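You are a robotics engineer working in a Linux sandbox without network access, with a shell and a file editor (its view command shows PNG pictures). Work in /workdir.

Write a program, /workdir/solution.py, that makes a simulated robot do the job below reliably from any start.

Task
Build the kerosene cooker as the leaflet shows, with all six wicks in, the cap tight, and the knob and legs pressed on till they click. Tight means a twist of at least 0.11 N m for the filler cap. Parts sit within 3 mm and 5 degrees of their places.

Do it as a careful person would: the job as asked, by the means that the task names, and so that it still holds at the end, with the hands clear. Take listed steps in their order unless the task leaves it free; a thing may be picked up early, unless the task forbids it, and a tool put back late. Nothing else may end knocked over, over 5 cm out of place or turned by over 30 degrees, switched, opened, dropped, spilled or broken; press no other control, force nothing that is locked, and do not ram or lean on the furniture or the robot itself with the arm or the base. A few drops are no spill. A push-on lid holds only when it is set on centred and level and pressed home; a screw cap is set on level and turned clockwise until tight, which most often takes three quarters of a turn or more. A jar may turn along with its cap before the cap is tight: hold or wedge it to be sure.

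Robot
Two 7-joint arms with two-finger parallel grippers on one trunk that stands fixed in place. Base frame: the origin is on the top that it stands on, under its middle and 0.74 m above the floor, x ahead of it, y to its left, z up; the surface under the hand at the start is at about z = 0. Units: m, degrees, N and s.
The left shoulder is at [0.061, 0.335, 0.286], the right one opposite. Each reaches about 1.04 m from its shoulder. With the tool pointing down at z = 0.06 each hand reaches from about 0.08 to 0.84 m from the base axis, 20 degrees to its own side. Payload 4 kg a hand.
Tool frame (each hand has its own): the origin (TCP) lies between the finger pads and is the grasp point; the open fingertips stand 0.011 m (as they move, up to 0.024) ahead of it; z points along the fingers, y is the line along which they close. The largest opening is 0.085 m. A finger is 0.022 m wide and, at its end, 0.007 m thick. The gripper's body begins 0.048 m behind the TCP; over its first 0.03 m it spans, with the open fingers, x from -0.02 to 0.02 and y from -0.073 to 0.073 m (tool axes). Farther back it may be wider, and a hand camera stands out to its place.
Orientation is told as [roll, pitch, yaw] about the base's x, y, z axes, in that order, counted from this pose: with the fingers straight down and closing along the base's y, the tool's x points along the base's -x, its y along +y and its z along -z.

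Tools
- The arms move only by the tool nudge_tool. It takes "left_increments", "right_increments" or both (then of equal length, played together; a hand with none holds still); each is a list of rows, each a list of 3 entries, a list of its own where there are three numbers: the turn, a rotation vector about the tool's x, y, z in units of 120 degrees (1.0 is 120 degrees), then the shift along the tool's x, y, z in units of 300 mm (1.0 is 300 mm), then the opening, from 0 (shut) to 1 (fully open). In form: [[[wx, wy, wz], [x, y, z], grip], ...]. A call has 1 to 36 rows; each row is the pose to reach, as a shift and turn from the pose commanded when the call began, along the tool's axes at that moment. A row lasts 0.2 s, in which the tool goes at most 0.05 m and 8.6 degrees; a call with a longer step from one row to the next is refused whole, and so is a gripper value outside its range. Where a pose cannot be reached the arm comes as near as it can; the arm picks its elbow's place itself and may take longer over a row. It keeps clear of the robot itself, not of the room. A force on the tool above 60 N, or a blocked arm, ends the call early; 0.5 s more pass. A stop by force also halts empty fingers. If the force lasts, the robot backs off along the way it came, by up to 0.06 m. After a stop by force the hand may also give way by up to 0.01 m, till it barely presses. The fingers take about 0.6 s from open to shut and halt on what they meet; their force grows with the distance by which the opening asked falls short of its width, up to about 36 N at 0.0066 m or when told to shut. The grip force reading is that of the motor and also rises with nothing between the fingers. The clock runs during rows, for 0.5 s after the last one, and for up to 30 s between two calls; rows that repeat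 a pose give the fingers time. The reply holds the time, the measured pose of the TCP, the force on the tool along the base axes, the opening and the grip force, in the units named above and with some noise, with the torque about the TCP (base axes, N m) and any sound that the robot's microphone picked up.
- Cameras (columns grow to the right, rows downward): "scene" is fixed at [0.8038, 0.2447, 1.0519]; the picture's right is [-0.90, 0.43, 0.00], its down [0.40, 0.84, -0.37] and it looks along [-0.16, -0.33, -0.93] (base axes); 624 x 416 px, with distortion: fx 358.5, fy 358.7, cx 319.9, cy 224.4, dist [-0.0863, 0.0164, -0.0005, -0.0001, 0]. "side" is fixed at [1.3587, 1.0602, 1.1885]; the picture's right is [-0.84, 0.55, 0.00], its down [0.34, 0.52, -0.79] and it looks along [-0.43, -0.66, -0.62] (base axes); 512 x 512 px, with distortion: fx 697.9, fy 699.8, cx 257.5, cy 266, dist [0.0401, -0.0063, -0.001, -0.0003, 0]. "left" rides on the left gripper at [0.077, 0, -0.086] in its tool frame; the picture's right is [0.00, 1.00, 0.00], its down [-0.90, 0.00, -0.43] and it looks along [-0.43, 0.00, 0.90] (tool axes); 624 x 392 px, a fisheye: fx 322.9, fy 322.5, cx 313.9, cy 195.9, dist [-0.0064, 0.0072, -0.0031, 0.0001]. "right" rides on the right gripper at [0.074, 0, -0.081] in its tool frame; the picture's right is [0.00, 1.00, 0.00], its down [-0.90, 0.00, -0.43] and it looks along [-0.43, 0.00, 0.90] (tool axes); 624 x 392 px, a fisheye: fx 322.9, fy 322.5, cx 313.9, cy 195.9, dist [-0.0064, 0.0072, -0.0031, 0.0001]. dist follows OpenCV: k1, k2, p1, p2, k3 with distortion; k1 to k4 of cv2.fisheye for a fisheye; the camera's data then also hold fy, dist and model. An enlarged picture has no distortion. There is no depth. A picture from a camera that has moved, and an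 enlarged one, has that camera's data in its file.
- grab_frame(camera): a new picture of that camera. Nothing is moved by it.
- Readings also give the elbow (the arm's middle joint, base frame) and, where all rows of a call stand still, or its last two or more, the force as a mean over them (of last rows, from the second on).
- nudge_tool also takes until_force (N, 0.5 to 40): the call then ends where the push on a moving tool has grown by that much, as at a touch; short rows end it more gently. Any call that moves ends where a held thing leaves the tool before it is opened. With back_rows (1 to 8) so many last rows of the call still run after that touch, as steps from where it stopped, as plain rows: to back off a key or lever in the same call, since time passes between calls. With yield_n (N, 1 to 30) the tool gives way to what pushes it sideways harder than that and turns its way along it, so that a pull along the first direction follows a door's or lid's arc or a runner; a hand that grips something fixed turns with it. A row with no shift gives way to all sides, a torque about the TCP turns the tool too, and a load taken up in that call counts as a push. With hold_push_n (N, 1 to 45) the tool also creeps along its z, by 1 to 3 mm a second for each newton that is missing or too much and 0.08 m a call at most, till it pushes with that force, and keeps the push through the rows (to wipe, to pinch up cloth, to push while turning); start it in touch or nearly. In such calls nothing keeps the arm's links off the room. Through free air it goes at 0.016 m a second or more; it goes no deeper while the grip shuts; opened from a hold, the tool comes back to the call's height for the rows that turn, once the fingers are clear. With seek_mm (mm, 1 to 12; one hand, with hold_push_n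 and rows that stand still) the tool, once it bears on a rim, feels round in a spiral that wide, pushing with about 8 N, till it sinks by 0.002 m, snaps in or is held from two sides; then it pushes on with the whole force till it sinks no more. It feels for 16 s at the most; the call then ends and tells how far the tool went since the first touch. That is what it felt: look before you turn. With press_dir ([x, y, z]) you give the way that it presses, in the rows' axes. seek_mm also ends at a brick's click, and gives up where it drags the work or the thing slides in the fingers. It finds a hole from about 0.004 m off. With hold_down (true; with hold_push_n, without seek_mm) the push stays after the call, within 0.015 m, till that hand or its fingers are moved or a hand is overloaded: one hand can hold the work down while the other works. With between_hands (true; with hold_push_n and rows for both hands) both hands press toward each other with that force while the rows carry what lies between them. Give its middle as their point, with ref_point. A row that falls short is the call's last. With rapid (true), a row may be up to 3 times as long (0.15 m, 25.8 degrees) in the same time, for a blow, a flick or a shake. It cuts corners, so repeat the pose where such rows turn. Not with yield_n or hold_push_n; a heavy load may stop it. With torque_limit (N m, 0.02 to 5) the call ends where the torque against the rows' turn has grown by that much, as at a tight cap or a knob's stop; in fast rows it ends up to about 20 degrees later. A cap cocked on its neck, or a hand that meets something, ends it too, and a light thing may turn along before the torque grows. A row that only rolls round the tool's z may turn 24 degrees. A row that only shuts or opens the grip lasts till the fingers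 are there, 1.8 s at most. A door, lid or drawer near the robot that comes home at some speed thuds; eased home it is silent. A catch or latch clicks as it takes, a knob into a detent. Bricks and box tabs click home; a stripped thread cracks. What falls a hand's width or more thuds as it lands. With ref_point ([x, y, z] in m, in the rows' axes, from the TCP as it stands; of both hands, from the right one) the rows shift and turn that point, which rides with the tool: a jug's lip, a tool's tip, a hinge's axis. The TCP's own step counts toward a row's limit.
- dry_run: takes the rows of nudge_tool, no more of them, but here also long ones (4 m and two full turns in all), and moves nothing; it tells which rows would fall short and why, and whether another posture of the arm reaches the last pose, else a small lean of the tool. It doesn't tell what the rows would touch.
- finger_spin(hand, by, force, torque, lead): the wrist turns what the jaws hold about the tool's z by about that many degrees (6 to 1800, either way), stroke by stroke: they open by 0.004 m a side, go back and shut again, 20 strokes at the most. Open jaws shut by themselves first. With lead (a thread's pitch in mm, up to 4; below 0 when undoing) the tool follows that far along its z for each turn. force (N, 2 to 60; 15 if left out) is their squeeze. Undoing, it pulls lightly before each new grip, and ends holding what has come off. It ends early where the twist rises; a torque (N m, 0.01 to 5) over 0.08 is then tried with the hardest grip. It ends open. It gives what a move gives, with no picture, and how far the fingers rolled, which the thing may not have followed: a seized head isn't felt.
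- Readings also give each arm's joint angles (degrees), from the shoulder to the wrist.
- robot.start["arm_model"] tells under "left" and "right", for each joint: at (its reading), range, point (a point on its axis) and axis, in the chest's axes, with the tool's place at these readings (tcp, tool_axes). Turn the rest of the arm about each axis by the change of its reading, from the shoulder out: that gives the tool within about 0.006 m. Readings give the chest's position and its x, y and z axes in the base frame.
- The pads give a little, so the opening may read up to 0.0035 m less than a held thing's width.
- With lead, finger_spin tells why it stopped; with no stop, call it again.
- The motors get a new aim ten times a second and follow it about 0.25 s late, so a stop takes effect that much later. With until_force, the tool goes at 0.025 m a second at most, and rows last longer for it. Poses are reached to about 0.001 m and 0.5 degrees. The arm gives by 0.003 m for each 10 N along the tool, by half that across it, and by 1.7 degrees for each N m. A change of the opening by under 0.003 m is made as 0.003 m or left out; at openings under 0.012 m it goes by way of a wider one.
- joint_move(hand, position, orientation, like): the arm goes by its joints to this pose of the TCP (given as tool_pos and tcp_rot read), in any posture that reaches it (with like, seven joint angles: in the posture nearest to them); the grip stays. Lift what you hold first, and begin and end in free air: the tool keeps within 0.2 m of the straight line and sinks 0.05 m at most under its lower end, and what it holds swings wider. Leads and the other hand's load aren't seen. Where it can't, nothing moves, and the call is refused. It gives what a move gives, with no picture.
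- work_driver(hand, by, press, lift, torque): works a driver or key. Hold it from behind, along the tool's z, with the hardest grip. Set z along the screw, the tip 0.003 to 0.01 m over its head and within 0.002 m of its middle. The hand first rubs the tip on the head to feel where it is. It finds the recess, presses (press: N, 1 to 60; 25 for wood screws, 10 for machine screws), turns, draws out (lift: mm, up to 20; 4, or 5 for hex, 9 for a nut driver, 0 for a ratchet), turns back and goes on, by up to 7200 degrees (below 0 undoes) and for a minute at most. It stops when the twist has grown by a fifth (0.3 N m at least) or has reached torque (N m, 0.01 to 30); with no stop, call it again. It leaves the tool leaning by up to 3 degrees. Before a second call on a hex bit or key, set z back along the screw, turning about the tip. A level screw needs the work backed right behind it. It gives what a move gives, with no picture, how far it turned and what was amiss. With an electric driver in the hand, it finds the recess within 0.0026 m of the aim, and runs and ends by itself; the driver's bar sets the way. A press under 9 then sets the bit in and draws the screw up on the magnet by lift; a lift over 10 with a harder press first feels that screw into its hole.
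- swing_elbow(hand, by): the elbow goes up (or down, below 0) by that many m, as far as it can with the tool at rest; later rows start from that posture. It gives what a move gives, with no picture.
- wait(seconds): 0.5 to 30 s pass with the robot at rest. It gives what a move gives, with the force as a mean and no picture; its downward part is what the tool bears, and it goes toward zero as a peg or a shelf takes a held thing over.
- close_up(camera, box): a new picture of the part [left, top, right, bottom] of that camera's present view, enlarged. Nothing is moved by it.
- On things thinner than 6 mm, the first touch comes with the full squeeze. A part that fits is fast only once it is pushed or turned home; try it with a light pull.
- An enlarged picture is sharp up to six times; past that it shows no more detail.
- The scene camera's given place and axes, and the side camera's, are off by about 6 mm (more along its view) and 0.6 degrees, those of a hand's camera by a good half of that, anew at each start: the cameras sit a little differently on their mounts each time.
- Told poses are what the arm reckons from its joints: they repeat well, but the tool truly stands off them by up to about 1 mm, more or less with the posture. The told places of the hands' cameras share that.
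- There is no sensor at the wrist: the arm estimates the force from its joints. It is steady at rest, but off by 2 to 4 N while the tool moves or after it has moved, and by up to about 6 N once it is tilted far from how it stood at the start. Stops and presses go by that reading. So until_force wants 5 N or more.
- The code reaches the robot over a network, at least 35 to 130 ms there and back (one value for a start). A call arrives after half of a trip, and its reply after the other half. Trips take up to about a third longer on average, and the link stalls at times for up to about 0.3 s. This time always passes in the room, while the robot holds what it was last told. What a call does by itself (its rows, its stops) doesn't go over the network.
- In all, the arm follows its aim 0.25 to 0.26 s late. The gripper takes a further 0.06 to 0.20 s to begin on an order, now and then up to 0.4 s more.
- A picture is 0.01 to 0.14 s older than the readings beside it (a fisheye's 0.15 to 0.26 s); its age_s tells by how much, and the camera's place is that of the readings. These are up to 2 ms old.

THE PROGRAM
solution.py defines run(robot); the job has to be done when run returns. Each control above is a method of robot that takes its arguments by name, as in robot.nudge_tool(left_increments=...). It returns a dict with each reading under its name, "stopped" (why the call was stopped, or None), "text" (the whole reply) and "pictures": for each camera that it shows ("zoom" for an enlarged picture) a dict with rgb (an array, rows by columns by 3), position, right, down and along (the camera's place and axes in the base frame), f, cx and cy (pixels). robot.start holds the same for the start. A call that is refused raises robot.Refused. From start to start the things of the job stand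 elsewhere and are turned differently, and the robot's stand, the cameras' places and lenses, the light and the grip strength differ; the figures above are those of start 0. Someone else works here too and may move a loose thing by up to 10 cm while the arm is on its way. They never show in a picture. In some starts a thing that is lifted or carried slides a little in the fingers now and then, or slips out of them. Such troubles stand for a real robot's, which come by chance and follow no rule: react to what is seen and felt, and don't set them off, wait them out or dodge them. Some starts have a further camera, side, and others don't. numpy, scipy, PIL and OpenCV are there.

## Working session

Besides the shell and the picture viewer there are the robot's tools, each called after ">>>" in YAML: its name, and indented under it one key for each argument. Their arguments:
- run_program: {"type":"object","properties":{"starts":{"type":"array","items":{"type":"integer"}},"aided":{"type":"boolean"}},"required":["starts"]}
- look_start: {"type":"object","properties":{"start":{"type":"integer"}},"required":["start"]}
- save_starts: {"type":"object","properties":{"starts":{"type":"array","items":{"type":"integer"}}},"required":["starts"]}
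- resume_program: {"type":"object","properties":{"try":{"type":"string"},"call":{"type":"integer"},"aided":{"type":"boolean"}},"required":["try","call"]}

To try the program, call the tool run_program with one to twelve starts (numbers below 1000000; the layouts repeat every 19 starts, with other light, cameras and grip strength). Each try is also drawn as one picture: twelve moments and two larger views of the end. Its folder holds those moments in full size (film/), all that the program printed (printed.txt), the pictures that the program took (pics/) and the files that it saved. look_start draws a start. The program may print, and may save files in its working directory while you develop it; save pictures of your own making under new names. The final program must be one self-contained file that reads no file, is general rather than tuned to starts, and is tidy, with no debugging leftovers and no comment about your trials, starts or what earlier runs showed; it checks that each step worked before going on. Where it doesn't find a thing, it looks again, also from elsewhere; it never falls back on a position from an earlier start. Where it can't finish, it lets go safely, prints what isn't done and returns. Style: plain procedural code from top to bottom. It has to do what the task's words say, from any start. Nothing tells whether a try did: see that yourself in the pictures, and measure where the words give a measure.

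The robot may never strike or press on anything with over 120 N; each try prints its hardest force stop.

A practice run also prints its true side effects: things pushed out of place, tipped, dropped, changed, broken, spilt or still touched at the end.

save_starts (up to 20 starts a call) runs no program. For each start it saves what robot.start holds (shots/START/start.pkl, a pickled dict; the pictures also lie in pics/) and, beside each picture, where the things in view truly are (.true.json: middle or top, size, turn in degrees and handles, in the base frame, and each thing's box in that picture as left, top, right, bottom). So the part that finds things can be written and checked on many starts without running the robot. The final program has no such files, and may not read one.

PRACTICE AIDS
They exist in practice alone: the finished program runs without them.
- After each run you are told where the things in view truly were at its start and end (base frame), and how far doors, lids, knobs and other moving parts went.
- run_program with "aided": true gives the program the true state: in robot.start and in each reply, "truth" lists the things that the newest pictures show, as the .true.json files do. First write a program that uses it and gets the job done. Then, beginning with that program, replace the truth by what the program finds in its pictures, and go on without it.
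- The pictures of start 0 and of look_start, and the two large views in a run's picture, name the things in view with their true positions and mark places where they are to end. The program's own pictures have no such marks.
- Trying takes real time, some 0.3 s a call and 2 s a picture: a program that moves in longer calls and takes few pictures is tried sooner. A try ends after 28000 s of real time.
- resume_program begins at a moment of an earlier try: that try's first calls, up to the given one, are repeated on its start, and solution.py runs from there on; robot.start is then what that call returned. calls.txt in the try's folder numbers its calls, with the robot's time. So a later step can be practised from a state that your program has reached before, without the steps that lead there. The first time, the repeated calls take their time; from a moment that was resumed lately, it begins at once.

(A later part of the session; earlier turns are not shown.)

>>> run_program:
  starts: [19,20,21,22,23,24,25,26,27,28,29,30]

```text
start 19: the program ran to its end; ended at 170 s after 61 calls; force stops 0; side effects: none; picture: runs/028_start19/film.png
truly, at the start (base frame, m): cooker tank middle [0.609, -0.059, 0.044], turned -110.0 degrees; wick middle [0.664, 0.151, 0.029], turned 86.0 degrees; wick middle [0.667, 0.191, 0.029], turned 86.0 degrees; wick middle [0.67, 0.231, 0.029], turned 86.0 degrees; wick middle [0.673, 0.271, 0.029], turned 86.0 degrees; wick middle [0.676, 0.311, 0.029], turned 86.0 degrees; wick middle [0.678, 0.351, 0.029], turned 86.0 degrees; small flame sleeve middle [0.668, -0.494, 0.042], turned 123.0 degrees; wide flame sleeve middle [0.556, -0.289, 0.047], turned 89.0 degrees; heat shield middle [0.548, -0.475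, 0.059], turned 78.0 degrees; flame spreader middle [0.672, -0.368, 0.022], turned 89.0 degrees; pan ring middle [0.487, 0.218, 0.023], turned 174.0 degrees; filler cap middle [0.673, -0.254, 0.018], turned -152.0 degrees; wick knob middle [0.593, 0.34, 0.018], turned -119.0 degrees; cooker leg middle [0.448, -0.438, 0.07], turned 89.0 degrees; cooker leg middle [0.449, -0.368, 0.07], turned 89.0 degrees
truly, at the end (base frame, m): cooker tank middle [0.609, -0.059, 0.044], turned -110.0 degrees; wick middle [0.664, 0.151, 0.029], turned 86.0 degrees; wick middle [0.667, 0.191, 0.029], turned 86.0 degrees; wick middle [0.67, 0.231, 0.029], turned 86.0 degrees; wick middle [0.673, 0.271, 0.029], turned 86.0 degrees; wick middle [0.676, 0.311, 0.029], turned 86.0 degrees; wick middle [0.678, 0.351, 0.029], turned 86.0 degrees; small flame sleeve middle [0.609, -0.058, 0.1], turned 128.0 degrees; wide flame sleeve middle [0.556, -0.289, 0.047], turned 89.0 degrees; heat shield middle [0.548, -0.475, 0.059], turned 78.0 degrees; flame spreader middle [0.609, -0.059, 0.138], turned 88.0 degrees; pan ring middle [0.487, 0.218, 0.023], turned 174.0 degrees; filler cap middle [0.673, -0.254, 0.018], turned -152.0 degrees; wick knob middle [0.593, 0.34, 0.018], turned -119.0 degrees; cooker leg middle [0.448, -0.438, 0.07], turned 89.0 degrees; cooker leg middle [0.449, -0.368, 0.07], turned 89.0 degrees

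start 20: the program ran to its end; ended at 209 s after 78 calls; force stops 0; side effects: none; picture: runs/028_start20/film.png
truly, at the start (base frame, m): cooker tank middle [0.54, 0.027, 0.044], turned 139.0 degrees; wick middle [0.458, 0.263, 0.029], turned 144.0 degrees; wick middle [0.426, 0.286, 0.029], turned 144.0 degrees; wick middle [0.393, 0.31, 0.029], turned 144.0 degrees; wick middle [0.361, 0.333, 0.029], turned 144.0 degrees; wick middle [0.328, 0.356, 0.029], turned 144.0 degrees; wick middle [0.296, 0.38, 0.029], turned 144.0 degrees; small flame sleeve middle [0.865, -0.166, 0.042], turned 29.0 degrees; wide flame sleeve middle [0.625, -0.159, 0.047], turned 112.0 degrees; heat shield middle [0.8, -0.294, 0.059], turned 123.0 degrees; flame spreader middle [0.819, -0.088, 0.02], turned 8.0 degrees; pan ring middle [0.303, 0.185, 0.023], turned 144.0 degrees; filler cap middle [0.684, -0.047, 0.018], turned 51.0 degrees; wick knob middle [0.119, 0.182, 0.018], turned -124.0 degrees; cooker leg middle [0.68, -0.338, 0.07], turned 135.0 degrees; cooker leg middle [0.631, -0.289, 0.07], turned 135.0 degrees
truly, at the end (base frame, m): cooker tank middle [0.54, 0.027, 0.044], turned 139.0 degrees; wick middle [0.458, 0.263, 0.029], turned 144.0 degrees; wick middle [0.426, 0.286, 0.029], turned 144.0 degrees; wick middle [0.393, 0.31, 0.029], turned 144.0 degrees; wick middle [0.361, 0.333, 0.029], turned 144.0 degrees; wick middle [0.328, 0.356, 0.029], turned 144.0 degrees; wick middle [0.296, 0.38, 0.029], turned 144.0 degrees; small flame sleeve middle [0.54, 0.027, 0.1], turned 88.0 degrees; wide flame sleeve middle [0.625, -0.159, 0.047], turned 112.0 degrees; heat shield middle [0.8, -0.294, 0.059], turned 123.0 degrees; flame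 spreader middle [0.54, 0.028, 0.138], turned 73.0 degrees; pan ring middle [0.303, 0.185, 0.023], turned 144.0 degrees; filler cap middle [0.684, -0.047, 0.018], turned 51.0 degrees; wick knob middle [0.119, 0.182, 0.018], turned -124.0 degrees; cooker leg middle [0.68, -0.338, 0.07], turned 135.0 degrees; cooker leg middle [0.631, -0.289, 0.07], turned 135.0 degrees

start 21: the program crashed; ended at 494 s after 168 calls; force stops 0; side effects: none; picture: runs/028_start21/film.png
truly, at the start (base frame, m): cooker tank middle [0.506, -0.003, 0.044], turned 93.0 degrees; wick middle [0.663, 0.175, 0.029], turned 91.0 degrees; wick middle [0.662, 0.215, 0.029], turned 91.0 degrees; wick middle [0.661, 0.255, 0.029], turned 91.0 degrees; wick middle [0.66, 0.295, 0.029], turned 91.0 degrees; wick middle [0.659, 0.335, 0.029], turned 91.0 degrees; wick middle [0.658, 0.375, 0.029], turned 91.0 degrees; small flame sleeve middle [0.699, -0.454, 0.038], turned -45.0 degrees; wide flame sleeve middle [0.557, -0.189, 0.047], turned 83.0 degrees; heat shield middle [0.534, -0.397, 0.059], turned -89.0 degrees; flame spreader middle [0.65, -0.359, 0.022], turned 64.0 degrees; pan ring middle [0.507, 0.251, 0.023], turned 91.0 degrees; filler cap middle [0.399, -0.262, 0.014], turned -132.0 degrees; wick knob middle [0.474, 0.435, 0.011], turned 0.0 degrees; cooker leg middle [0.438, -0.377, 0.07], turned 89.0 degrees; cooker leg middle [0.439, -0.307, 0.07], turned 89.0 degrees
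truly, at the end (base frame, m): cooker tank middle [0.505, -0.003, 0.044], turned 93.0 degrees; wick middle [0.663, 0.175, 0.029], turned 91.0 degrees; wick middle [0.662, 0.215, 0.029], turned 91.0 degrees; wick middle [0.661, 0.255, 0.029], turned 91.0 degrees; wick middle [0.66, 0.295, 0.029], turned 91.0 degrees; wick middle [0.659, 0.335, 0.029], turned 91.0 degrees; wick middle [0.6, 0.178, 0.013], turned -11.0 degrees; small flame sleeve middle [0.699, -0.454, 0.038], turned -45.0 degrees; wide flame sleeve middle [0.557, -0.189, 0.047], turned 83.0 degrees; heat shield middle [0.534, -0.397, 0.059], turned -89.0 degrees; flame spreader middle [0.65, -0.359, 0.022], turned 64.0 degrees; pan ring middle [0.507, 0.251, 0.023], turned 91.0 degrees; filler cap middle [0.589, 0.001, 0.066], turned -173.0 degrees; wick knob middle [0.458, 0.068, 0.07], turned 107.0 degrees; cooker leg middle [0.438, -0.377, 0.07], turned 89.0 degrees; cooker leg middle [0.439, -0.307, 0.07], turned 89.0 degrees
real-time guard

start 22: the program ran to its end; ended at 214 s after 80 calls; force stops 0; side effects: none; picture: runs/028_start22/film.png
truly, at the start (base frame, m): cooker tank middle [0.528, -0.078, 0.044], turned 92.0 degrees; wick middle [0.695, 0.144, 0.029], turned 87.0 degrees; wick middle [0.697, 0.184, 0.029], turned 87.0 degrees; wick middle [0.699, 0.224, 0.029], turned 87.0 degrees; wick middle [0.701, 0.264, 0.029], turned 87.0 degrees; wick middle [0.703, 0.304, 0.029], turned 87.0 degrees; wick middle [0.705, 0.344, 0.029], turned 87.0 degrees; small flame sleeve middle [0.66, -0.417, 0.042], turned 12.0 degrees; wide flame sleeve middle [0.552, -0.268, 0.047], turned 90.0 degrees; heat shield middle [0.546, -0.416, 0.059], turned 90.0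 degrees; flame spreader middle [0.701, -0.332, 0.022], turned -77.0 degrees; pan ring middle [0.565, 0.197, 0.023], turned 113.0 degrees; filler cap middle [0.7, -0.263, 0.018], turned -111.0 degrees; wick knob middle [0.669, 0.368, 0.018], turned -150.0 degrees; cooker leg middle [0.446, -0.419, 0.07], turned 90.0 degrees; cooker leg middle [0.446, -0.349, 0.07], turned 90.0 degrees
truly, at the end (base frame, m): cooker tank middle [0.528, -0.078, 0.044], turned 92.0 degrees; wick middle [0.695, 0.144, 0.029], turned 87.0 degrees; wick middle [0.697, 0.184, 0.029], turned 87.0 degrees; wick middle [0.699, 0.224, 0.029], turned 87.0 degrees; wick middle [0.701, 0.264, 0.029], turned 87.0 degrees; wick middle [0.703, 0.304, 0.029], turned 87.0 degrees; wick middle [0.705, 0.344, 0.029], turned 87.0 degrees; small flame sleeve middle [0.528, -0.078, 0.1], turned 22.0 degrees; wide flame sleeve middle [0.552, -0.268, 0.047], turned 90.0 degrees; heat shield middle [0.546, -0.416, 0.059], turned 90.0 degrees; flame spreader middle [0.528, -0.079, 0.138], turned 114.0 degrees; pan ring middle [0.565, 0.197, 0.023], turned 113.0 degrees; filler cap middle [0.7, -0.263, 0.018], turned -111.0 degrees; wick knob middle [0.669, 0.368, 0.018], turned -150.0 degrees; cooker leg middle [0.446, -0.419, 0.07], turned 90.0 degrees; cooker leg middle [0.446, -0.349, 0.07], turned 90.0 degrees

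start 23: the program ran to its end; ended at 233 s after 80 calls; force stops 0; side effects: none; picture: runs/028_start23/film.png
truly, at the start (base frame, m): cooker tank middle [0.521, -0.001, 0.044], turned -88.0 degrees; wick middle [0.66, 0.193, 0.029], turned 95.0 degrees; wick middle [0.657, 0.233, 0.029], turned 95.0 degrees; wick middle [0.654, 0.273, 0.029], turned 95.0 degrees; wick middle [0.651, 0.313, 0.029], turned 95.0 degrees; wick middle [0.648, 0.353, 0.029], turned 95.0 degrees; wick middle [0.644, 0.393, 0.029], turned 95.0 degrees; small flame sleeve middle [0.593, -0.454, 0.039], turned -111.0 degrees; wide flame sleeve middle [0.572, -0.189, 0.047], turned 160.0 degrees; heat shield middle [0.477, -0.422, 0.059], turned -173.0 degrees; flame spreader middle [0.641, -0.3, 0.022], turned 8.0 degrees; pan ring middle [0.477, 0.399, 0.023], turned -46.0 degrees; filler cap middle [0.669, -0.218, 0.014], turned 155.0 degrees; wick knob middle [0.642, 0.161, 0.018], turned 17.0 degrees; cooker leg middle [0.392, -0.37, 0.07], turned 90.0 degrees; cooker leg middle [0.392, -0.3, 0.07], turned 90.0 degrees
truly, at the end (base frame, m): cooker tank middle [0.521, -0.001, 0.044], turned -88.0 degrees; wick middle [0.66, 0.193, 0.029], turned 95.0 degrees; wick middle [0.657, 0.233, 0.029], turned 95.0 degrees; wick middle [0.654, 0.273, 0.029], turned 95.0 degrees; wick middle [0.651, 0.313, 0.029], turned 95.0 degrees; wick middle [0.648, 0.353, 0.029], turned 95.0 degrees; wick middle [0.644, 0.393, 0.029], turned 95.0 degrees; small flame sleeve middle [0.521, -0.001, 0.1], turned -34.0 degrees; wide flame sleeve middle [0.572, -0.189, 0.047], turned 160.0 degrees; heat shield middle [0.477, -0.422, 0.059], turned -173.0 degrees; flame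 spreader middle [0.521, -0.001, 0.138], turned 101.0 degrees; pan ring middle [0.477, 0.399, 0.023], turned -46.0 degrees; filler cap middle [0.669, -0.218, 0.014], turned 155.0 degrees; wick knob middle [0.642, 0.161, 0.018], turned 17.0 degrees; cooker leg middle [0.392, -0.37, 0.07], turned 90.0 degrees; cooker leg middle [0.392, -0.3, 0.07], turned 90.0 degrees

start 24: the program crashed; ended at 447 s after 123 calls; force stops 0; side effects: none; picture: runs/028_start24/film.png
truly, at the start (base frame, m): cooker tank middle [0.528, -0.06, 0.044], turned 92.0 degrees; wick middle [0.67, 0.161, 0.029], turned 92.0 degrees; wick middle [0.669, 0.201, 0.029], turned 92.0 degrees; wick middle [0.668, 0.241, 0.029], turned 92.0 degrees; wick middle [0.667, 0.281, 0.029], turned 92.0 degrees; wick middle [0.665, 0.321, 0.029], turned 92.0 degrees; wick middle [0.664, 0.361, 0.029], turned 92.0 degrees; small flame sleeve middle [0.456, -0.217, 0.042], turned 108.0 degrees; wide flame sleeve middle [0.547, -0.274, 0.047], turned 88.0 degrees; heat shield middle [0.572, -0.473, 0.059], turned 107.0 degrees; flame spreader middle [0.717, -0.344, 0.019], turned -3.0 degrees; pan ring middle [0.503, 0.202, 0.023], turned 14.0 degrees; filler cap middle [0.692, -0.259, 0.018], turned 124.0 degrees; wick knob middle [0.457, 0.368, 0.018], turned 135.0 degrees; cooker leg middle [0.436, -0.42, 0.07], turned 88.0 degrees; cooker leg middle [0.438, -0.351, 0.07], turned 88.0 degrees
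truly, at the end (base frame, m): cooker tank middle [0.528, -0.06, 0.044], turned 92.0 degrees; wick middle [0.67, 0.161, 0.029], turned 92.0 degrees; wick middle [0.669, 0.201, 0.029], turned 92.0 degrees; wick middle [0.668, 0.241, 0.029], turned 92.0 degrees; wick middle [0.667, 0.281, 0.029], turned 92.0 degrees; wick middle [0.665, 0.321, 0.029], turned 92.0 degrees; wick middle [0.585, 0.063, 0.02], turned 47.0 degrees; small flame sleeve middle [0.456, -0.217, 0.042], turned 108.0 degrees; wide flame sleeve middle [0.547, -0.274, 0.047], turned 88.0 degrees; heat shield middle [0.572, -0.473, 0.059], turned 107.0 degrees; flame spreader middle [0.717, -0.344, 0.019], turned -3.0 degrees; pan ring middle [0.503, 0.202, 0.023], turned 14.0 degrees; filler cap middle [0.612, -0.058, 0.066], turned 148.0 degrees; wick knob middle [0.484, 0.012, 0.07], turned 36.0 degrees; cooker leg middle [0.436, -0.42, 0.07], turned 88.0 degrees; cooker leg middle [0.438, -0.351, 0.07], turned 88.0 degrees
real-time guard

start 25: the program ran to its end; ended at 214 s after 79 calls; force stops 0; side effects: none; picture: runs/028_start25/film.png
truly, at the start (base frame, m): cooker tank middle [0.512, 0.012, 0.044], turned 92.0 degrees; wick middle [0.625, 0.18, 0.029], turned 90.0 degrees; wick middle [0.625, 0.22, 0.029], turned 90.0 degrees; wick middle [0.625, 0.26, 0.029], turned 90.0 degrees; wick middle [0.625, 0.3, 0.029], turned 90.0 degrees; wick middle [0.625, 0.34, 0.029], turned 90.0 degrees; wick middle [0.625, 0.38, 0.029], turned 90.0 degrees; small flame sleeve middle [0.666, -0.388, 0.042], turned 107.0 degrees; wide flame sleeve middle [0.479, -0.193, 0.047], turned -9.0 degrees; heat shield middle [0.504, -0.364, 0.059], turned 91.0 degrees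; flame spreader middle [0.64, -0.297, 0.022], turned 77.0 degrees; pan ring middle [0.413, 0.363, 0.023], turned -79.0 degrees; filler cap middle [0.604, -0.41, 0.018], turned 70.0 degrees; wick knob middle [0.537, 0.444, 0.012], turned 4.0 degrees; cooker leg middle [0.404, -0.369, 0.07], turned 91.0 degrees; cooker leg middle [0.402, -0.299, 0.07], turned 91.0 degrees
truly, at the end (base frame, m): cooker tank middle [0.512, 0.012, 0.044], turned 92.0 degrees; wick middle [0.625, 0.18, 0.029], turned 90.0 degrees; wick middle [0.625, 0.22, 0.029], turned 90.0 degrees; wick middle [0.625, 0.26, 0.029], turned 90.0 degrees; wick middle [0.625, 0.3, 0.029], turned 90.0 degrees; wick middle [0.625, 0.34, 0.029], turned 90.0 degrees; wick middle [0.625, 0.38, 0.029], turned 90.0 degrees; small flame sleeve middle [0.513, 0.013, 0.1], turned 124.0 degrees; wide flame sleeve middle [0.479, -0.193, 0.047], turned -9.0 degrees; heat shield middle [0.504, -0.364, 0.059], turned 91.0 degrees; flame spreader middle [0.512, 0.012, 0.138], turned -77.0 degrees; pan ring middle [0.413, 0.363, 0.023], turned -79.0 degrees; filler cap middle [0.604, -0.41, 0.018], turned 70.0 degrees; wick knob middle [0.537, 0.444, 0.012], turned 4.0 degrees; cooker leg middle [0.404, -0.369, 0.07], turned 91.0 degrees; cooker leg middle [0.402, -0.299, 0.07], turned 91.0 degrees

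start 26: the program ran to its end; ended at 228 s after 81 calls; force stops 0; side effects: none; picture: runs/028_start26/film.png
truly, at the start (base frame, m): cooker tank middle [0.53, -0.06, 0.044], turned 90.0 degrees; wick middle [0.711, 0.146, 0.029], turned 92.0 degrees; wick middle [0.709, 0.186, 0.029], turned 92.0 degrees; wick middle [0.708, 0.226, 0.029], turned 92.0 degrees; wick middle [0.706, 0.266, 0.029], turned 92.0 degrees; wick middle [0.705, 0.306, 0.029], turned 92.0 degrees; wick middle [0.703, 0.346, 0.029], turned 92.0 degrees; small flame sleeve middle [0.695, -0.504, 0.037], turned 59.0 degrees; wide flame sleeve middle [0.567, -0.233, 0.047], turned -92.0 degrees; heat shield middle [0.514, -0.39, 0.059], turned -168.0 degrees; flame spreader middle [0.658, -0.346, 0.022], turned -98.0 degrees; pan ring middle [0.588, 0.175, 0.023], turned -101.0 degrees; filler cap middle [0.686, -0.235, 0.018], turned -149.0 degrees; wick knob middle [0.635, 0.35, 0.018], turned -168.0 degrees; cooker leg middle [0.425, -0.423, 0.07], turned 90.0 degrees; cooker leg middle [0.425, -0.353, 0.07], turned 90.0 degrees
truly, at the end (base frame, m): cooker tank middle [0.53, -0.06, 0.044], turned 90.0 degrees; wick middle [0.711, 0.146, 0.029], turned 92.0 degrees; wick middle [0.709, 0.186, 0.029], turned 92.0 degrees; wick middle [0.708, 0.226, 0.029], turned 92.0 degrees; wick middle [0.706, 0.266, 0.029], turned 92.0 degrees; wick middle [0.705, 0.306, 0.029], turned 92.0 degrees; wick middle [0.703, 0.346, 0.029], turned 92.0 degrees; small flame sleeve middle [0.531, -0.06, 0.1], turned 93.0 degrees; wide flame sleeve middle [0.567, -0.233, 0.047], turned -92.0 degrees; heat shield middle [0.514, -0.39, 0.059], turned -168.0 degrees; flame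 spreader middle [0.53, -0.06, 0.138], turned 130.0 degrees; pan ring middle [0.588, 0.175, 0.023], turned -101.0 degrees; filler cap middle [0.686, -0.235, 0.018], turned -149.0 degrees; wick knob middle [0.635, 0.35, 0.018], turned -168.0 degrees; cooker leg middle [0.425, -0.423, 0.07], turned 90.0 degrees; cooker leg middle [0.425, -0.353, 0.07], turned 90.0 degrees

start 27: the program ran to its end; ended at 218 s after 79 calls; force stops 0; side effects: none; picture: runs/028_start27/film.png
truly, at the start (base frame, m): cooker tank middle [0.537, 0.039, 0.044], turned 90.0 degrees; wick middle [0.676, 0.22, 0.029], turned 83.0 degrees; wick middle [0.681, 0.26, 0.029], turned 83.0 degrees; wick middle [0.686, 0.299, 0.029], turned 83.0 degrees; wick middle [0.691, 0.339, 0.029], turned 83.0 degrees; wick middle [0.695, 0.379, 0.029], turned 83.0 degrees; wick middle [0.7, 0.418, 0.029], turned 83.0 degrees; small flame sleeve middle [0.703, -0.351, 0.042], turned -104.0 degrees; wide flame sleeve middle [0.55, -0.217, 0.047], turned 91.0 degrees; heat shield middle [0.54, -0.379, 0.059], turned -167.0 degrees; flame spreader middle [0.704, -0.254, 0.022], turned 34.0 degrees; pan ring middle [0.538, 0.289, 0.023], turned 53.0 degrees; filler cap middle [0.71, -0.166, 0.018], turned -165.0 degrees; wick knob middle [0.458, 0.479, 0.018], turned -146.0 degrees; cooker leg middle [0.449, -0.345, 0.07], turned 91.0 degrees; cooker leg middle [0.448, -0.275, 0.07], turned 91.0 degrees
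truly, at the end (base frame, m): cooker tank middle [0.537, 0.039, 0.044], turned 90.0 degrees; wick middle [0.676, 0.22, 0.029], turned 83.0 degrees; wick middle [0.681, 0.26, 0.029], turned 83.0 degrees; wick middle [0.686, 0.299, 0.029], turned 83.0 degrees; wick middle [0.691, 0.339, 0.029], turned 83.0 degrees; wick middle [0.695, 0.379, 0.029], turned 83.0 degrees; wick middle [0.7, 0.418, 0.029], turned 83.0 degrees; small flame sleeve middle [0.537, 0.039, 0.1], turned -88.0 degrees; wide flame sleeve middle [0.55, -0.217, 0.047], turned 91.0 degrees; heat shield middle [0.54, -0.379, 0.059], turned -167.0 degrees; flame spreader middle [0.536, 0.039, 0.138], turned -147.0 degrees; pan ring middle [0.538, 0.289, 0.023], turned 53.0 degrees; filler cap middle [0.71, -0.166, 0.018], turned -165.0 degrees; wick knob middle [0.458, 0.479, 0.018], turned -146.0 degrees; cooker leg middle [0.449, -0.345, 0.07], turned 91.0 degrees; cooker leg middle [0.448, -0.275, 0.07], turned 91.0 degrees

start 28: the program ran to its end; ended at 218 s after 79 calls; force stops 0; side effects: none; picture: runs/028_start28/film.png
truly, at the start (base frame, m): cooker tank middle [0.476, -0.005, 0.044], turned 98.0 degrees; wick middle [0.619, 0.194, 0.029], turned 83.0 degrees; wick middle [0.623, 0.234, 0.029], turned 83.0 degrees; wick middle [0.628, 0.274, 0.029], turned 83.0 degrees; wick middle [0.633, 0.314, 0.029], turned 83.0 degrees; wick middle [0.637, 0.353, 0.029], turned 83.0 degrees; wick middle [0.642, 0.393, 0.029], turned 83.0 degrees; small flame sleeve middle [0.632, -0.427, 0.042], turned -148.0 degrees; wide flame sleeve middle [0.502, -0.241, 0.047], turned 94.0 degrees; heat shield middle [0.506, -0.389, 0.059], turned 94.0 degrees; flame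 spreader middle [0.624, -0.261, 0.022], turned -140.0 degrees; pan ring middle [0.401, 0.392, 0.023], turned -146.0 degrees; filler cap middle [0.406, -0.133, 0.009], turned 151.0 degrees; wick knob middle [0.602, 0.428, 0.018], turned -138.0 degrees; cooker leg middle [0.406, -0.397, 0.07], turned 94.0 degrees; cooker leg middle [0.402, -0.327, 0.07], turned 94.0 degrees
truly, at the end (base frame, m): cooker tank middle [0.476, -0.005, 0.044], turned 98.0 degrees; wick middle [0.619, 0.194, 0.029], turned 83.0 degrees; wick middle [0.623, 0.234, 0.029], turned 83.0 degrees; wick middle [0.628, 0.274, 0.029], turned 83.0 degrees; wick middle [0.633, 0.314, 0.029], turned 83.0 degrees; wick middle [0.637, 0.353, 0.029], turned 83.0 degrees; wick middle [0.642, 0.393, 0.029], turned 83.0 degrees; small flame sleeve middle [0.477, -0.005, 0.1], turned -132.0 degrees; wide flame sleeve middle [0.502, -0.241, 0.047], turned 94.0 degrees; heat shield middle [0.506, -0.389, 0.059], turned 94.0 degrees; flame spreader middle [0.476, -0.005, 0.138], turned 114.0 degrees; pan ring middle [0.401, 0.392, 0.023], turned -146.0 degrees; filler cap middle [0.406, -0.133, 0.009], turned 151.0 degrees; wick knob middle [0.602, 0.428, 0.018], turned -138.0 degrees; cooker leg middle [0.406, -0.397, 0.07], turned 94.0 degrees; cooker leg middle [0.402, -0.327, 0.07], turned 94.0 degrees

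start 29: the program crashed; ended at 489 s after 156 calls; force stops 0; side effects: none; picture: runs/028_start29/film.png
truly, at the start (base frame, m): cooker tank middle [0.552, 0.049, 0.044], turned -8.0 degrees; wick middle [0.625, 0.23, 0.029], turned 90.0 degrees; wick middle [0.625, 0.27, 0.029], turned 90.0 degrees; wick middle [0.625, 0.31, 0.029], turned 90.0 degrees; wick middle [0.625, 0.35, 0.029], turned 90.0 degrees; wick middle [0.625, 0.39, 0.029], turned 90.0 degrees; wick middle [0.625, 0.43, 0.029], turned 90.0 degrees; small flame sleeve middle [0.603, -0.368, 0.042], turned 82.0 degrees; wide flame sleeve middle [0.512, -0.178, 0.047], turned 82.0 degrees; heat shield middle [0.485, -0.324, 0.059], turned 82.0 degrees; flame spreader middle [0.61, -0.293, 0.022], turned -176.0 degrees; pan ring middle [0.498, 0.46, 0.023], turned -161.0 degrees; filler cap middle [0.658, -0.191, 0.018], turned -137.0 degrees; wick knob middle [0.684, 0.387, 0.011], turned 88.0 degrees; cooker leg middle [0.386, -0.312, 0.07], turned 82.0 degrees; cooker leg middle [0.396, -0.243, 0.07], turned 82.0 degrees
truly, at the end (base frame, m): cooker tank middle [0.552, 0.046, 0.044], turned -9.0 degrees; wick middle [0.625, 0.23, 0.029], turned 90.0 degrees; wick middle [0.625, 0.27, 0.029], turned 90.0 degrees; wick middle [0.625, 0.31, 0.029], turned 90.0 degrees; wick middle [0.625, 0.35, 0.029], turned 90.0 degrees; wick middle [0.625, 0.39, 0.029], turned 90.0 degrees; wick middle [0.554, 0.114, 0.059], turned 103.0 degrees; small flame sleeve middle [0.603, -0.368, 0.042], turned 82.0 degrees; wide flame sleeve middle [0.512, -0.178, 0.047], turned 82.0 degrees; heat shield middle [0.485, -0.324, 0.059], turned 82.0 degrees; flame spreader middle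 [0.61, -0.293, 0.022], turned -176.0 degrees; pan ring middle [0.498, 0.46, 0.023], turned -161.0 degrees; filler cap middle [0.539, -0.036, 0.066], turned -118.0 degrees; wick knob middle [0.631, 0.077, 0.07], turned 107.0 degrees; cooker leg middle [0.386, -0.312, 0.07], turned 82.0 degrees; cooker leg middle [0.396, -0.243, 0.07], turned 82.0 degrees
real-time guard

start 30: the program ran to its end; ended at 222 s after 81 calls; force stops 0; side effects: none; picture: runs/028_start30/film.png
truly, at the start (base frame, m): cooker tank middle [0.574, 0.034, 0.044], turned 90.0 degrees; wick middle [0.675, 0.228, 0.029], turned 92.0 degrees; wick middle [0.673, 0.268, 0.029], turned 92.0 degrees; wick middle [0.671, 0.308, 0.029], turned 92.0 degrees; wick middle [0.67, 0.348, 0.029], turned 92.0 degrees; wick middle [0.668, 0.388, 0.029], turned 92.0 degrees; wick middle [0.667, 0.428, 0.029], turned 92.0 degrees; small flame sleeve middle [0.682, -0.39, 0.042], turned -24.0 degrees; wide flame sleeve middle [0.528, -0.169, 0.047], turned -103.0 degrees; heat shield middle [0.548, -0.385, 0.059], turned 71.0 degrees; flame spreader middle [0.694, -0.248, 0.022], turned 56.0 degrees; pan ring middle [0.532, 0.264, 0.023], turned 104.0 degrees; filler cap middle [0.68, -0.155, 0.018], turned -102.0 degrees; wick knob middle [0.539, 0.474, 0.013], turned 162.0 degrees; cooker leg middle [0.447, -0.338, 0.07], turned 91.0 degrees; cooker leg middle [0.445, -0.268, 0.07], turned 91.0 degrees
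truly, at the end (base frame, m): cooker tank middle [0.574, 0.034, 0.044], turned 90.0 degrees; wick middle [0.675, 0.228, 0.029], turned 92.0 degrees; wick middle [0.673, 0.268, 0.029], turned 92.0 degrees; wick middle [0.671, 0.308, 0.029], turned 92.0 degrees; wick middle [0.67, 0.348, 0.029], turned 92.0 degrees; wick middle [0.668, 0.388, 0.029], turned 92.0 degrees; wick middle [0.667, 0.428, 0.029], turned 92.0 degrees; small flame sleeve middle [0.574, 0.033, 0.1], turned -16.0 degrees; wide flame sleeve middle [0.528, -0.169, 0.047], turned -103.0 degrees; heat shield middle [0.548, -0.385, 0.059], turned 71.0 degrees; flame spreader middle [0.575, 0.034, 0.138], turned -92.0 degrees; pan ring middle [0.532, 0.264, 0.023], turned 104.0 degrees; filler cap middle [0.68, -0.155, 0.018], turned -102.0 degrees; wick knob middle [0.539, 0.474, 0.013], turned 162.0 degrees; cooker leg middle [0.447, -0.338, 0.07], turned 91.0 degrees; cooker leg middle [0.445, -0.268, 0.07], turned 91.0 degrees
```

```bash
cd /workdir/runs; for s in 19 20 22 23 25 26 27 28 30; do echo "== $s"; grep -E "spreader|TIPPED|cannot tip|FAILED|again" 028_start$s/notes.txt | grep -v "print:" | cut -c1-130; done | head -150
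```

```text
== 19
[18 t44 r209 v6] spreader 0.687 [673.3 -368.2 9.0] tilt 0.1 hd 11 yaw 0.0
[32 t106 r416 v12] cannot tip
[47 t148 r542 v16] take spreader right lean 0 True cost 0.529
[49 t151 r553 v17] look spreader 0.831 [673.2 -368.6 8.9] tilt 0.1 hd 178 yaw -168.9 [-0.1 -0.4 -0.1]
[61 t170 r622 v20] seat spreader 0.851 [ 0.  -0.2 -0.1] 0.055
[61 t170 r622 v20] end ['knob', 'cap', 'small sleeve', 'spreader']
== 20
[17 t45 r370 v6] spreader 0.493 [813.5 -91.7 8.7] tilt 28.7 hd 45 yaw 40.7
[31 t103 r544 v12] take spreader right lean 52 True cost 4.747
[34 t126 r592 v13] look spreader 0.827 [814.2 -92.8 7.5] tilt 27.6 hd 45 yaw -151.4 [ 0.7 -1.1 -1.2]
[42 t144 r647 v13] TIPPED [508.7 -153.4 42.6] tilt 107.0 hd 150 yaw 150.0
[60 t176 r763 v19] find spreader 0.767 [505.7 -140.9 -0.0] tilt 0.0 hd -131 yaw 0.0
[64 t188 r793 v21] examine spreader 0.807 0.884 [505.8 -140.8 0.1] tilt 0.1 hd -6 yaw -0.0
[64 t188 r794 v21] take spreader right lean 0 True cost 0.436
[66 t192 r803 v22] look spreader 0.825 [505.7 -140.7 -0.3] tilt 0.2 hd -25 yaw -51.3 [-0.1  0.1 -0.4]
[78 t209 r869 v25] seat spreader 0.858 [ 0.2  0.6 -0.4] 0.141
[78 t209 r869 v25] end ['knob', 'cap', 'small sleeve', 'spreader']
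== 22
[18 t44 r202 v6] spreader 0.707 [700.8 -330.2 9.0] tilt 0.1 hd -6 yaw 0.0
[32 t104 r392 v12] take spreader right lean -52 True cost 3.053
[35 t126 r439 v13] look spreader 0.787 [700.9 -330.4 8.4] tilt 0.3 hd -64 yaw -80.8 [ 0.1 -0.2 -0.6]
[43 t144 r500 v13] TIPPED [691.6 43.6 42.6] tilt 107.0 hd 150 yaw -30.0
[62 t181 r626 v19] find spreader 0.711 [725.5 23.2 -0.1] tilt 0.0 hd 1 yaw 0.0
[66 t194 r661 v21] examine spreader 0.801 0.887 [725.6 23.8 -0.0] tilt 0.1 hd -77 yaw 0.0
[66 t194 r661 v21] take spreader left lean -15 True cost 1.348
[68 t197 r671 v22] look spreader 0.882 [725.2 23.3 -0.0] tilt 0.1 hd -172 yaw -77.2 [-0.3 -0.6  0. ]
[80 t214 r736 v25] seat spreader 0.847 [ 0.1 -0.8  0.5] 0.107
[80 t214 r736 v25] end ['knob', 'cap', 'small sleeve', 'spreader']
== 23
[18 t47 r234 v6] spreader 0.72 [642.0 -299.5 9.0] tilt 0.0 hd 10 yaw 0.0
[31 t107 r421 v12] take spreader right lean 52 True cost 3.363
[34 t129 r469 v13] look spreader 0.828 [641.7 -299.8 8.8] tilt 0.1 hd 88 yaw -80.0 [-0.3 -0.3 -0.2]
[42 t151 r532 v13] TIPPED [552.7 206.7 51.6] tilt 107.0 hd -150 yaw -150.0
[62 t196 r678 v19] find spreader 0.735 [580.3 216.8 8.8] tilt 0.0 hd -92 yaw 0.0
[66 t209 r712 v21] examine spreader 0.759 0.851 [580.4 216.2 8.9] tilt 0.3 hd 180 yaw 0.0
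[66 t209 r712 v21] take spreader left lean 0 True cost 0.641
[68 t214 r726 v22] look spreader 0.784 [580.4 216.4 8.9] tilt 0.4 hd -163 yaw 29.6 [0.  0.2 0. ]
[80 t233 r792 v25] seat spreader 0.875 [-0.   0.1  0. ] 0.146
[80 t233 r792 v25] end ['knob', 'cap', 'small sleeve', 'spreader']
== 25
[18 t45 r221 v6] spreader 0.629 [640.8 -295.4 9.0] tilt 0.0 hd -21 yaw 0.0
[31 t104 r399 v12] take spreader left lean -52 True cost 3.546
[33 t122 r440 v13] look spreader 0.814 [640.6 -297.6 9.2] tilt 0.0 hd 116 yaw -81.1 [-0.2 -2.2  0.2]
[42 t142 r499 v13] TIPPED [620.8 -247.9 51.6] tilt 107.0 hd 90 yaw -90.0
[61 t178 r628 v19] find spreader 0.735 [564.7 -164.5 9.0] tilt 0.0 hd 100 yaw 0.0
[65 t190 r659 v21] examine spreader 0.783 0.865 [564.6 -164.8 9.0] tilt 0.1 hd -3 yaw -0.0
[65 t190 r659 v21] take spreader right lean 0 True cost 0.603
[67 t197 r676 v22] look spreader 0.847 [564.5 -164.8 9.0] tilt 0.1 hd 66 yaw 176.7 [-0.1 -0.  -0. ]
[79 t214 r741 v25] seat spreader 0.833 [-0.4  0.3 -0.4] 0.21
[79 t214 r741 v25] end ['knob', 'cap', 'small sleeve', 'spreader']
== 26
[18 t44 r222 v6] spreader 0.706 [658.7 -344.2 9.0] tilt 0.0 hd -35 yaw 0.0
[31 t104 r430 v12] take spreader right lean 52 True cost 3.996
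[34 t127 r479 v13] look spreader 0.815 [658.2 -345.2 9.0] tilt 0.1 hd -40 yaw -94.7 [-0.6 -1.   0. ]
[43 t147 r543 v13] TIPPED [318.8 -371.7 42.6] tilt 107.0 hd -90 yaw -90.0
[61 t180 r661 v19] find spreader 0.81 [316.7 -329.2 -0.0] tilt 0.1 hd -104 yaw 0.0
[66 t196 r703 v21] examine spreader 0.792 0.893 [317.5 -329.0 -0.0] tilt 0.1 hd -45 yaw 0.0
[66 t196 r703 v21] take spreader left lean 15 True cost 1.44
[69 t208 r735 v22] look spreader 0.914 [317.8 -330.0 0.0] tilt 0.0 hd 119 yaw 119.9 [ 0.3 -1.   0. ]
[81 t228 r805 v25] seat spreader 0.858 [0.4 0.  0. ] 0.163
[81 t228 r805 v25] end ['knob', 'cap', 'small sleeve', 'spreader']
== 27
[18 t44 r215 v6] spreader 0.678 [703.2 -252.2 9.0] tilt 0.0 hd -19 yaw 0.0
[31 t104 r435 v12] take spreader right lean -52 True cost 5.484
[34 t127 r487 v13] look spreader 0.683 [702.6 -253.1 8.3] tilt 0.3 hd -85 yaw -79.3 [-0.6 -0.8 -0.7]
[43 t147 r556 v13] TIPPED [663.2 -264.7 51.6] tilt 107.0 hd 90 yaw -90.0
[61 t177 r679 v19] find spreader 0.755 [638.5 -268.9 8.8] tilt 0.1 hd -71 yaw 0.0
[65 t188 r711 v21] examine spreader 0.753 0.829 [639.0 -268.5 8.6] tilt 0.4 hd -151 yaw 0.0
[65 t188 r711 v21] take spreader right lean 0 True cost 0.623
[67 t192 r726 v22] look spreader 0.862 [639.0 -269.0 8.7] tilt 0.2 hd -114 yaw 119.0 [ 0.  -0.5  0.1]
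[79 t218 r832 v25] seat spreader 0.814 [-0.2  0.5  0. ] 0.392
[79 t218 r832 v25] end ['knob', 'cap', 'small sleeve', 'spreader']
== 28
[18 t44 r196 v6] spreader 0.715 [623.7 -260.2 9.0] tilt 0.0 hd 19 yaw 0.0
[31 t104 r432 v12] take spreader left lean -52 True cost 3.536
[33 t125 r479 v13] look spreader 0.725 [624.1 -261.6 9.7] tilt 0.1 hd 70 yaw -101.0 [ 0.4 -1.4  0.8]
[42 t144 r546 v13] TIPPED [623.7 -292.7 51.6] tilt 107.0 hd 90 yaw -90.0
[61 t182 r687 v19] find spreader 0.751 [624.2 -315.8 8.9] tilt 0.1 hd -163 yaw 0.0
[65 t195 r725 v21] examine spreader 0.772 0.875 [624.0 -316.5 9.0] tilt 0.3 hd -178 yaw -0.0
[65 t195 r725 v21] take spreader right lean 0 True cost 0.669
[67 t199 r739 v22] look spreader 0.84 [624.1 -316.4 8.9] tilt 0.3 hd -165 yaw 77.5 [ 0.1  0.1 -0. ]
[79 t218 r812 v25] seat spreader 0.869 [-0.9  0.3  0.2] 0.088
[79 t218 r812 v25] end ['knob', 'cap', 'small sleeve', 'spreader']
== 30
[18 t45 r204 v6] spreader 0.722 [694.3 -250.0 9.0] tilt 0.0 hd -13 yaw 0.0
[31 t105 r429 v12] take spreader right lean -52 True cost 5.759
[34 t130 r484 v13] look spreader 0.774 [693.4 -248.9 9.0] tilt 0.4 hd -166 yaw -73.0 [-1.   1.1  0. ]
[43 t150 r555 v13] TIPPED [654.3 -262.4 51.6] tilt 107.0 hd 90 yaw -90.0
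[63 t188 r695 v19] find spreader 0.773 [654.5 -300.1 8.9] tilt 0.1 hd 94 yaw 0.0
[67 t200 r730 v21] examine spreader 0.754 0.858 [655.2 -300.9 8.6] tilt 0.2 hd -111 yaw 0.0
[67 t200 r730 v21] take spreader right lean 0 True cost 0.505
[69 t204 r742 v22] look spreader 0.831 [655.7 -300.6 8.9] tilt 0.1 hd -61 yaw 83.7 [0.5 0.3 0.3]
[81 t222 r810 v25] seat spreader 0.87 [ 0.4 -0.1 -0.6] 0.169
[81 t222 r810 v25] end ['knob', 'cap', 'small sleeve', 'spreader']
```

```bash
cd /workdir/runs; for s in 21 24 29; do echo "== $s"; grep -E "DROP|find|examine|shove|set aside|take|FAILED|again|seat" 028_start$s/notes.txt | cut -c1-150; done
```

```text
== 21
[37 t130 r481 v14] examine knob 0.714 0.648 [473.2 425.2 11.4] tilt 89.9 hd 90 yaw 89.6
[39 t135 r501 v15] set aside knob [472.4 434.9 0.0] tilt 0.0 hd -54 yaw 75.0
[39 t135 r501 v15] take knob left lean -40 True cost 3.249
[51 t161 r581 v17] again: the knob has been set down anew
[51 t161 r581 v17] take knob left lean 0 True cost 0.568
[57 t170 r610 v18] DROP knob 13 17 [460.3 93.9 91.0] tilt 0.0 hd -122 yaw 93.0
[60 t178 r631 v18] again: the knob is not where it was
[64 t183 r656 v20] find knob 0.796 [444.6 104.0 0.0] tilt 0.0 hd 178 yaw -0.0
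[68 t195 r692 v22] examine knob 0.805 0.672 [444.7 104.7 0.2] tilt 0.1 hd 83 yaw -0.3
[68 t195 r693 v22] take knob right lean -15 True cost 1.922
[90 t245 r857 v26] seat knob 0.772 [-1.5 -0.8 -0.1] 0.713
[90 t245 r857 v26] take cap left lean 0 True cost 1.409
[97 t264 r912 v27] DROP cap 17 20 [590.1 0.5 95.2] tilt 0.0 hd -146 yaw -132.6
[100 t273 r939 v27] again: the cap is not where it was
[104 t279 r964 v29] find cap 0.892 [657.9 2.8 0.1] tilt 0.0 hd -112 yaw -0.1
[109 t296 r1017 v31] examine cap 0.941 0.855 [656.8 1.9 0.0] tilt 0.3 hd 21 yaw -0.0
[109 t296 r1018 v31] take cap left lean 0 True cost 0.587
[127 t401 r1399 v35] seat cap 0.73 [-0.8 -0.5 -0.9] 0.22
[127 t401 r1399 v35] take wick 1 left lean 0 True cost 0.708
[133 t412 r1433 v36] DROP wick 1 8 19 [595.8 198.9 31.9] tilt 0.1 hd 62 yaw 47.3
[136 t418 r1453 v36] again: the wick 1 is not where it was
[140 t423 r1482 v38] find wick 1 0.627 [597.3 202.5 12.9] tilt 90.0 hd -99 yaw -98.6
[144 t441 r1533 v40] examine wick 1 0.685 0.639 [597.3 203.0 12.8] tilt 89.7 hd -98 yaw -98.4
[144 t441 r1533 v40] take wick 1 left lean 61 True cost 4.634
[151 t456 r1581 v41] again: the wick 1 is not where it was
[155 t462 r1604 v43] find wick 1 0.584 [602.3 203.1 12.9] tilt 90.0 hd -95 yaw -94.4
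[159 t472 r1635 v45] examine wick 1 0.701 0.622 [602.1 203.3 12.9] tilt 89.7 hd -94 yaw -94.4
[159 t472 r1636 v45] take wick 1 left lean 50 True cost 4.02
[165 t487 r1680 v46] again: the wick 1 is not where it was
== 24
[30 t102 r407 v12] take knob left lean 0 True cost 0.587
[36 t125 r466 v13] DROP knob 9 17 [474.1 126.1 52.3] tilt 1.3 hd 15 yaw -128.3
[39 t132 r486 v13] again: the knob is not where it was
[43 t138 r541 v15] find knob 0.385 [471.9 128.1 9.5] tilt 3.0 hd -45 yaw 32.2
[48 t175 r643 v17] examine knob 0.813 0.532 [472.2 127.5 10.2] tilt 1.6 hd 60 yaw 120.5
[48 t175 r643 v17] take knob right lean 0 True cost 0.878
[51 t189 r688 v18] again: the knob is not where it was
[56 t206 r754 v20] find knob 0.407 [473.1 125.1 9.8] tilt 2.6 hd 86 yaw 89.3
[60 t227 r819 v22] examine knob 0.835 0.558 [472.1 126.9 11.4] tilt 1.3 hd 102 yaw 91.3
[60 t227 r820 v22] take knob right lean 0 True cost 0.765
[87 t292 r1071 v28] seat knob 0.749 [ 0.3 -0.1  0.2] 0.49
[87 t292 r1071 v28] take cap right lean 0 True cost 0.493
[104 t394 r1515 v32] seat cap 0.84 [-0.1 -0.1  0.9] 0.143
[104 t394 r1516 v32] take wick 1 left lean 0 True cost 0.761
[111 t409 r1569 v33] DROP wick 1 13 20 [585.7 67.7 87.1] tilt 0.4 hd 20 yaw -179.1
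[114 t417 r1594 v33] again: the wick 1 is not where it was
[118 t425 r1630 v35] seat wick 1 0.193 [-0.1 -0.8  5.3] 0.979
[122 t432 r1666 v37] find wick 1 0.581 [585.4 63.0 0.0] tilt 0.0 hd -8 yaw -0.0
== 29
[36 t128 r460 v14] examine knob 0.69 0.62 [673.8 386.8 11.6] tilt 89.8 hd -2 yaw -2.1
[38 t135 r490 v15] set aside knob [478.6 218.5 20.4] tilt 90.0 hd 60 yaw 176.6
[38 t135 r490 v15] take knob left lean 90 False cost 3.176
[44 t159 r546 v16] DROP knob 11 14 [489.3 227.7 40.5] tilt 90.1 hd 58 yaw -23.4
[47 t166 r567 v16] again: the knob is not where it was
[54 t184 r621 v18] find knob 0.667 [507.0 239.4 20.4] tilt 90.0 hd 55 yaw 55.2
[58 t195 r652 v20] examine knob 0.69 0.632 [507.0 238.9 20.3] tilt 90.0 hd 54 yaw -125.5
[64 t206 r692 v23] examine knob 0.692 0.627 [506.7 239.0 20.4] tilt 90.0 hd 54 yaw -125.6
[66 t211 r711 v24] set aside knob [512.3 266.9 9.0] tilt 0.0 hd 62 yaw 60.0
[66 t211 r711 v24] take knob left lean -40 True cost 2.997
[78 t237 r789 v26] again: the knob has been set down anew
[78 t237 r789 v26] take knob left lean 0 True cost 0.467
[99 t275 r926 v30] seat knob 0.652 [ 1.  -0.5  0.9] 0.872
[99 t275 r926 v30] take cap right lean 0 True cost 0.599
[108 t296 r986 v31] again: the cap is not where it was
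[112 t301 r1007 v33] find cap 0.876 [588.5 -235.6 9.1] tilt 0.0 hd -159 yaw -0.0
[117 t318 r1054 v35] examine cap 0.929 0.819 [589.3 -234.8 8.8] tilt 0.2 hd -49 yaw 0.2
[117 t318 r1054 v35] take cap right lean 0 True cost 2.049
[134 t424 r1491 v39] seat cap 0.849 [-1.3 -1.6  0.7] 0.554
[134 t424 r1491 v39] take wick 1 left lean 0 True cost 0.72
[141 t439 r1537 v40] DROP wick 1 14 19 [573.2 71.9 103.7] tilt 0.0 hd -153 yaw 90.8
[144 t447 r1563 v40] again: the wick 1 is not where it was
[147 t452 r1581 v42] seat wick 1 0.186 [-0.   0.4 -3.1] 0.551
[151 t458 r1621 v44] find wick 1 0.467 [571.8 118.8 58.9] tilt 90.0 hd -166 yaw 14.1
[155 t483 r1691 v46] examine wick 1 0.522 0.699 [533.1 109.4 59.0] tilt 89.9 hd 13 yaw 13.3
```

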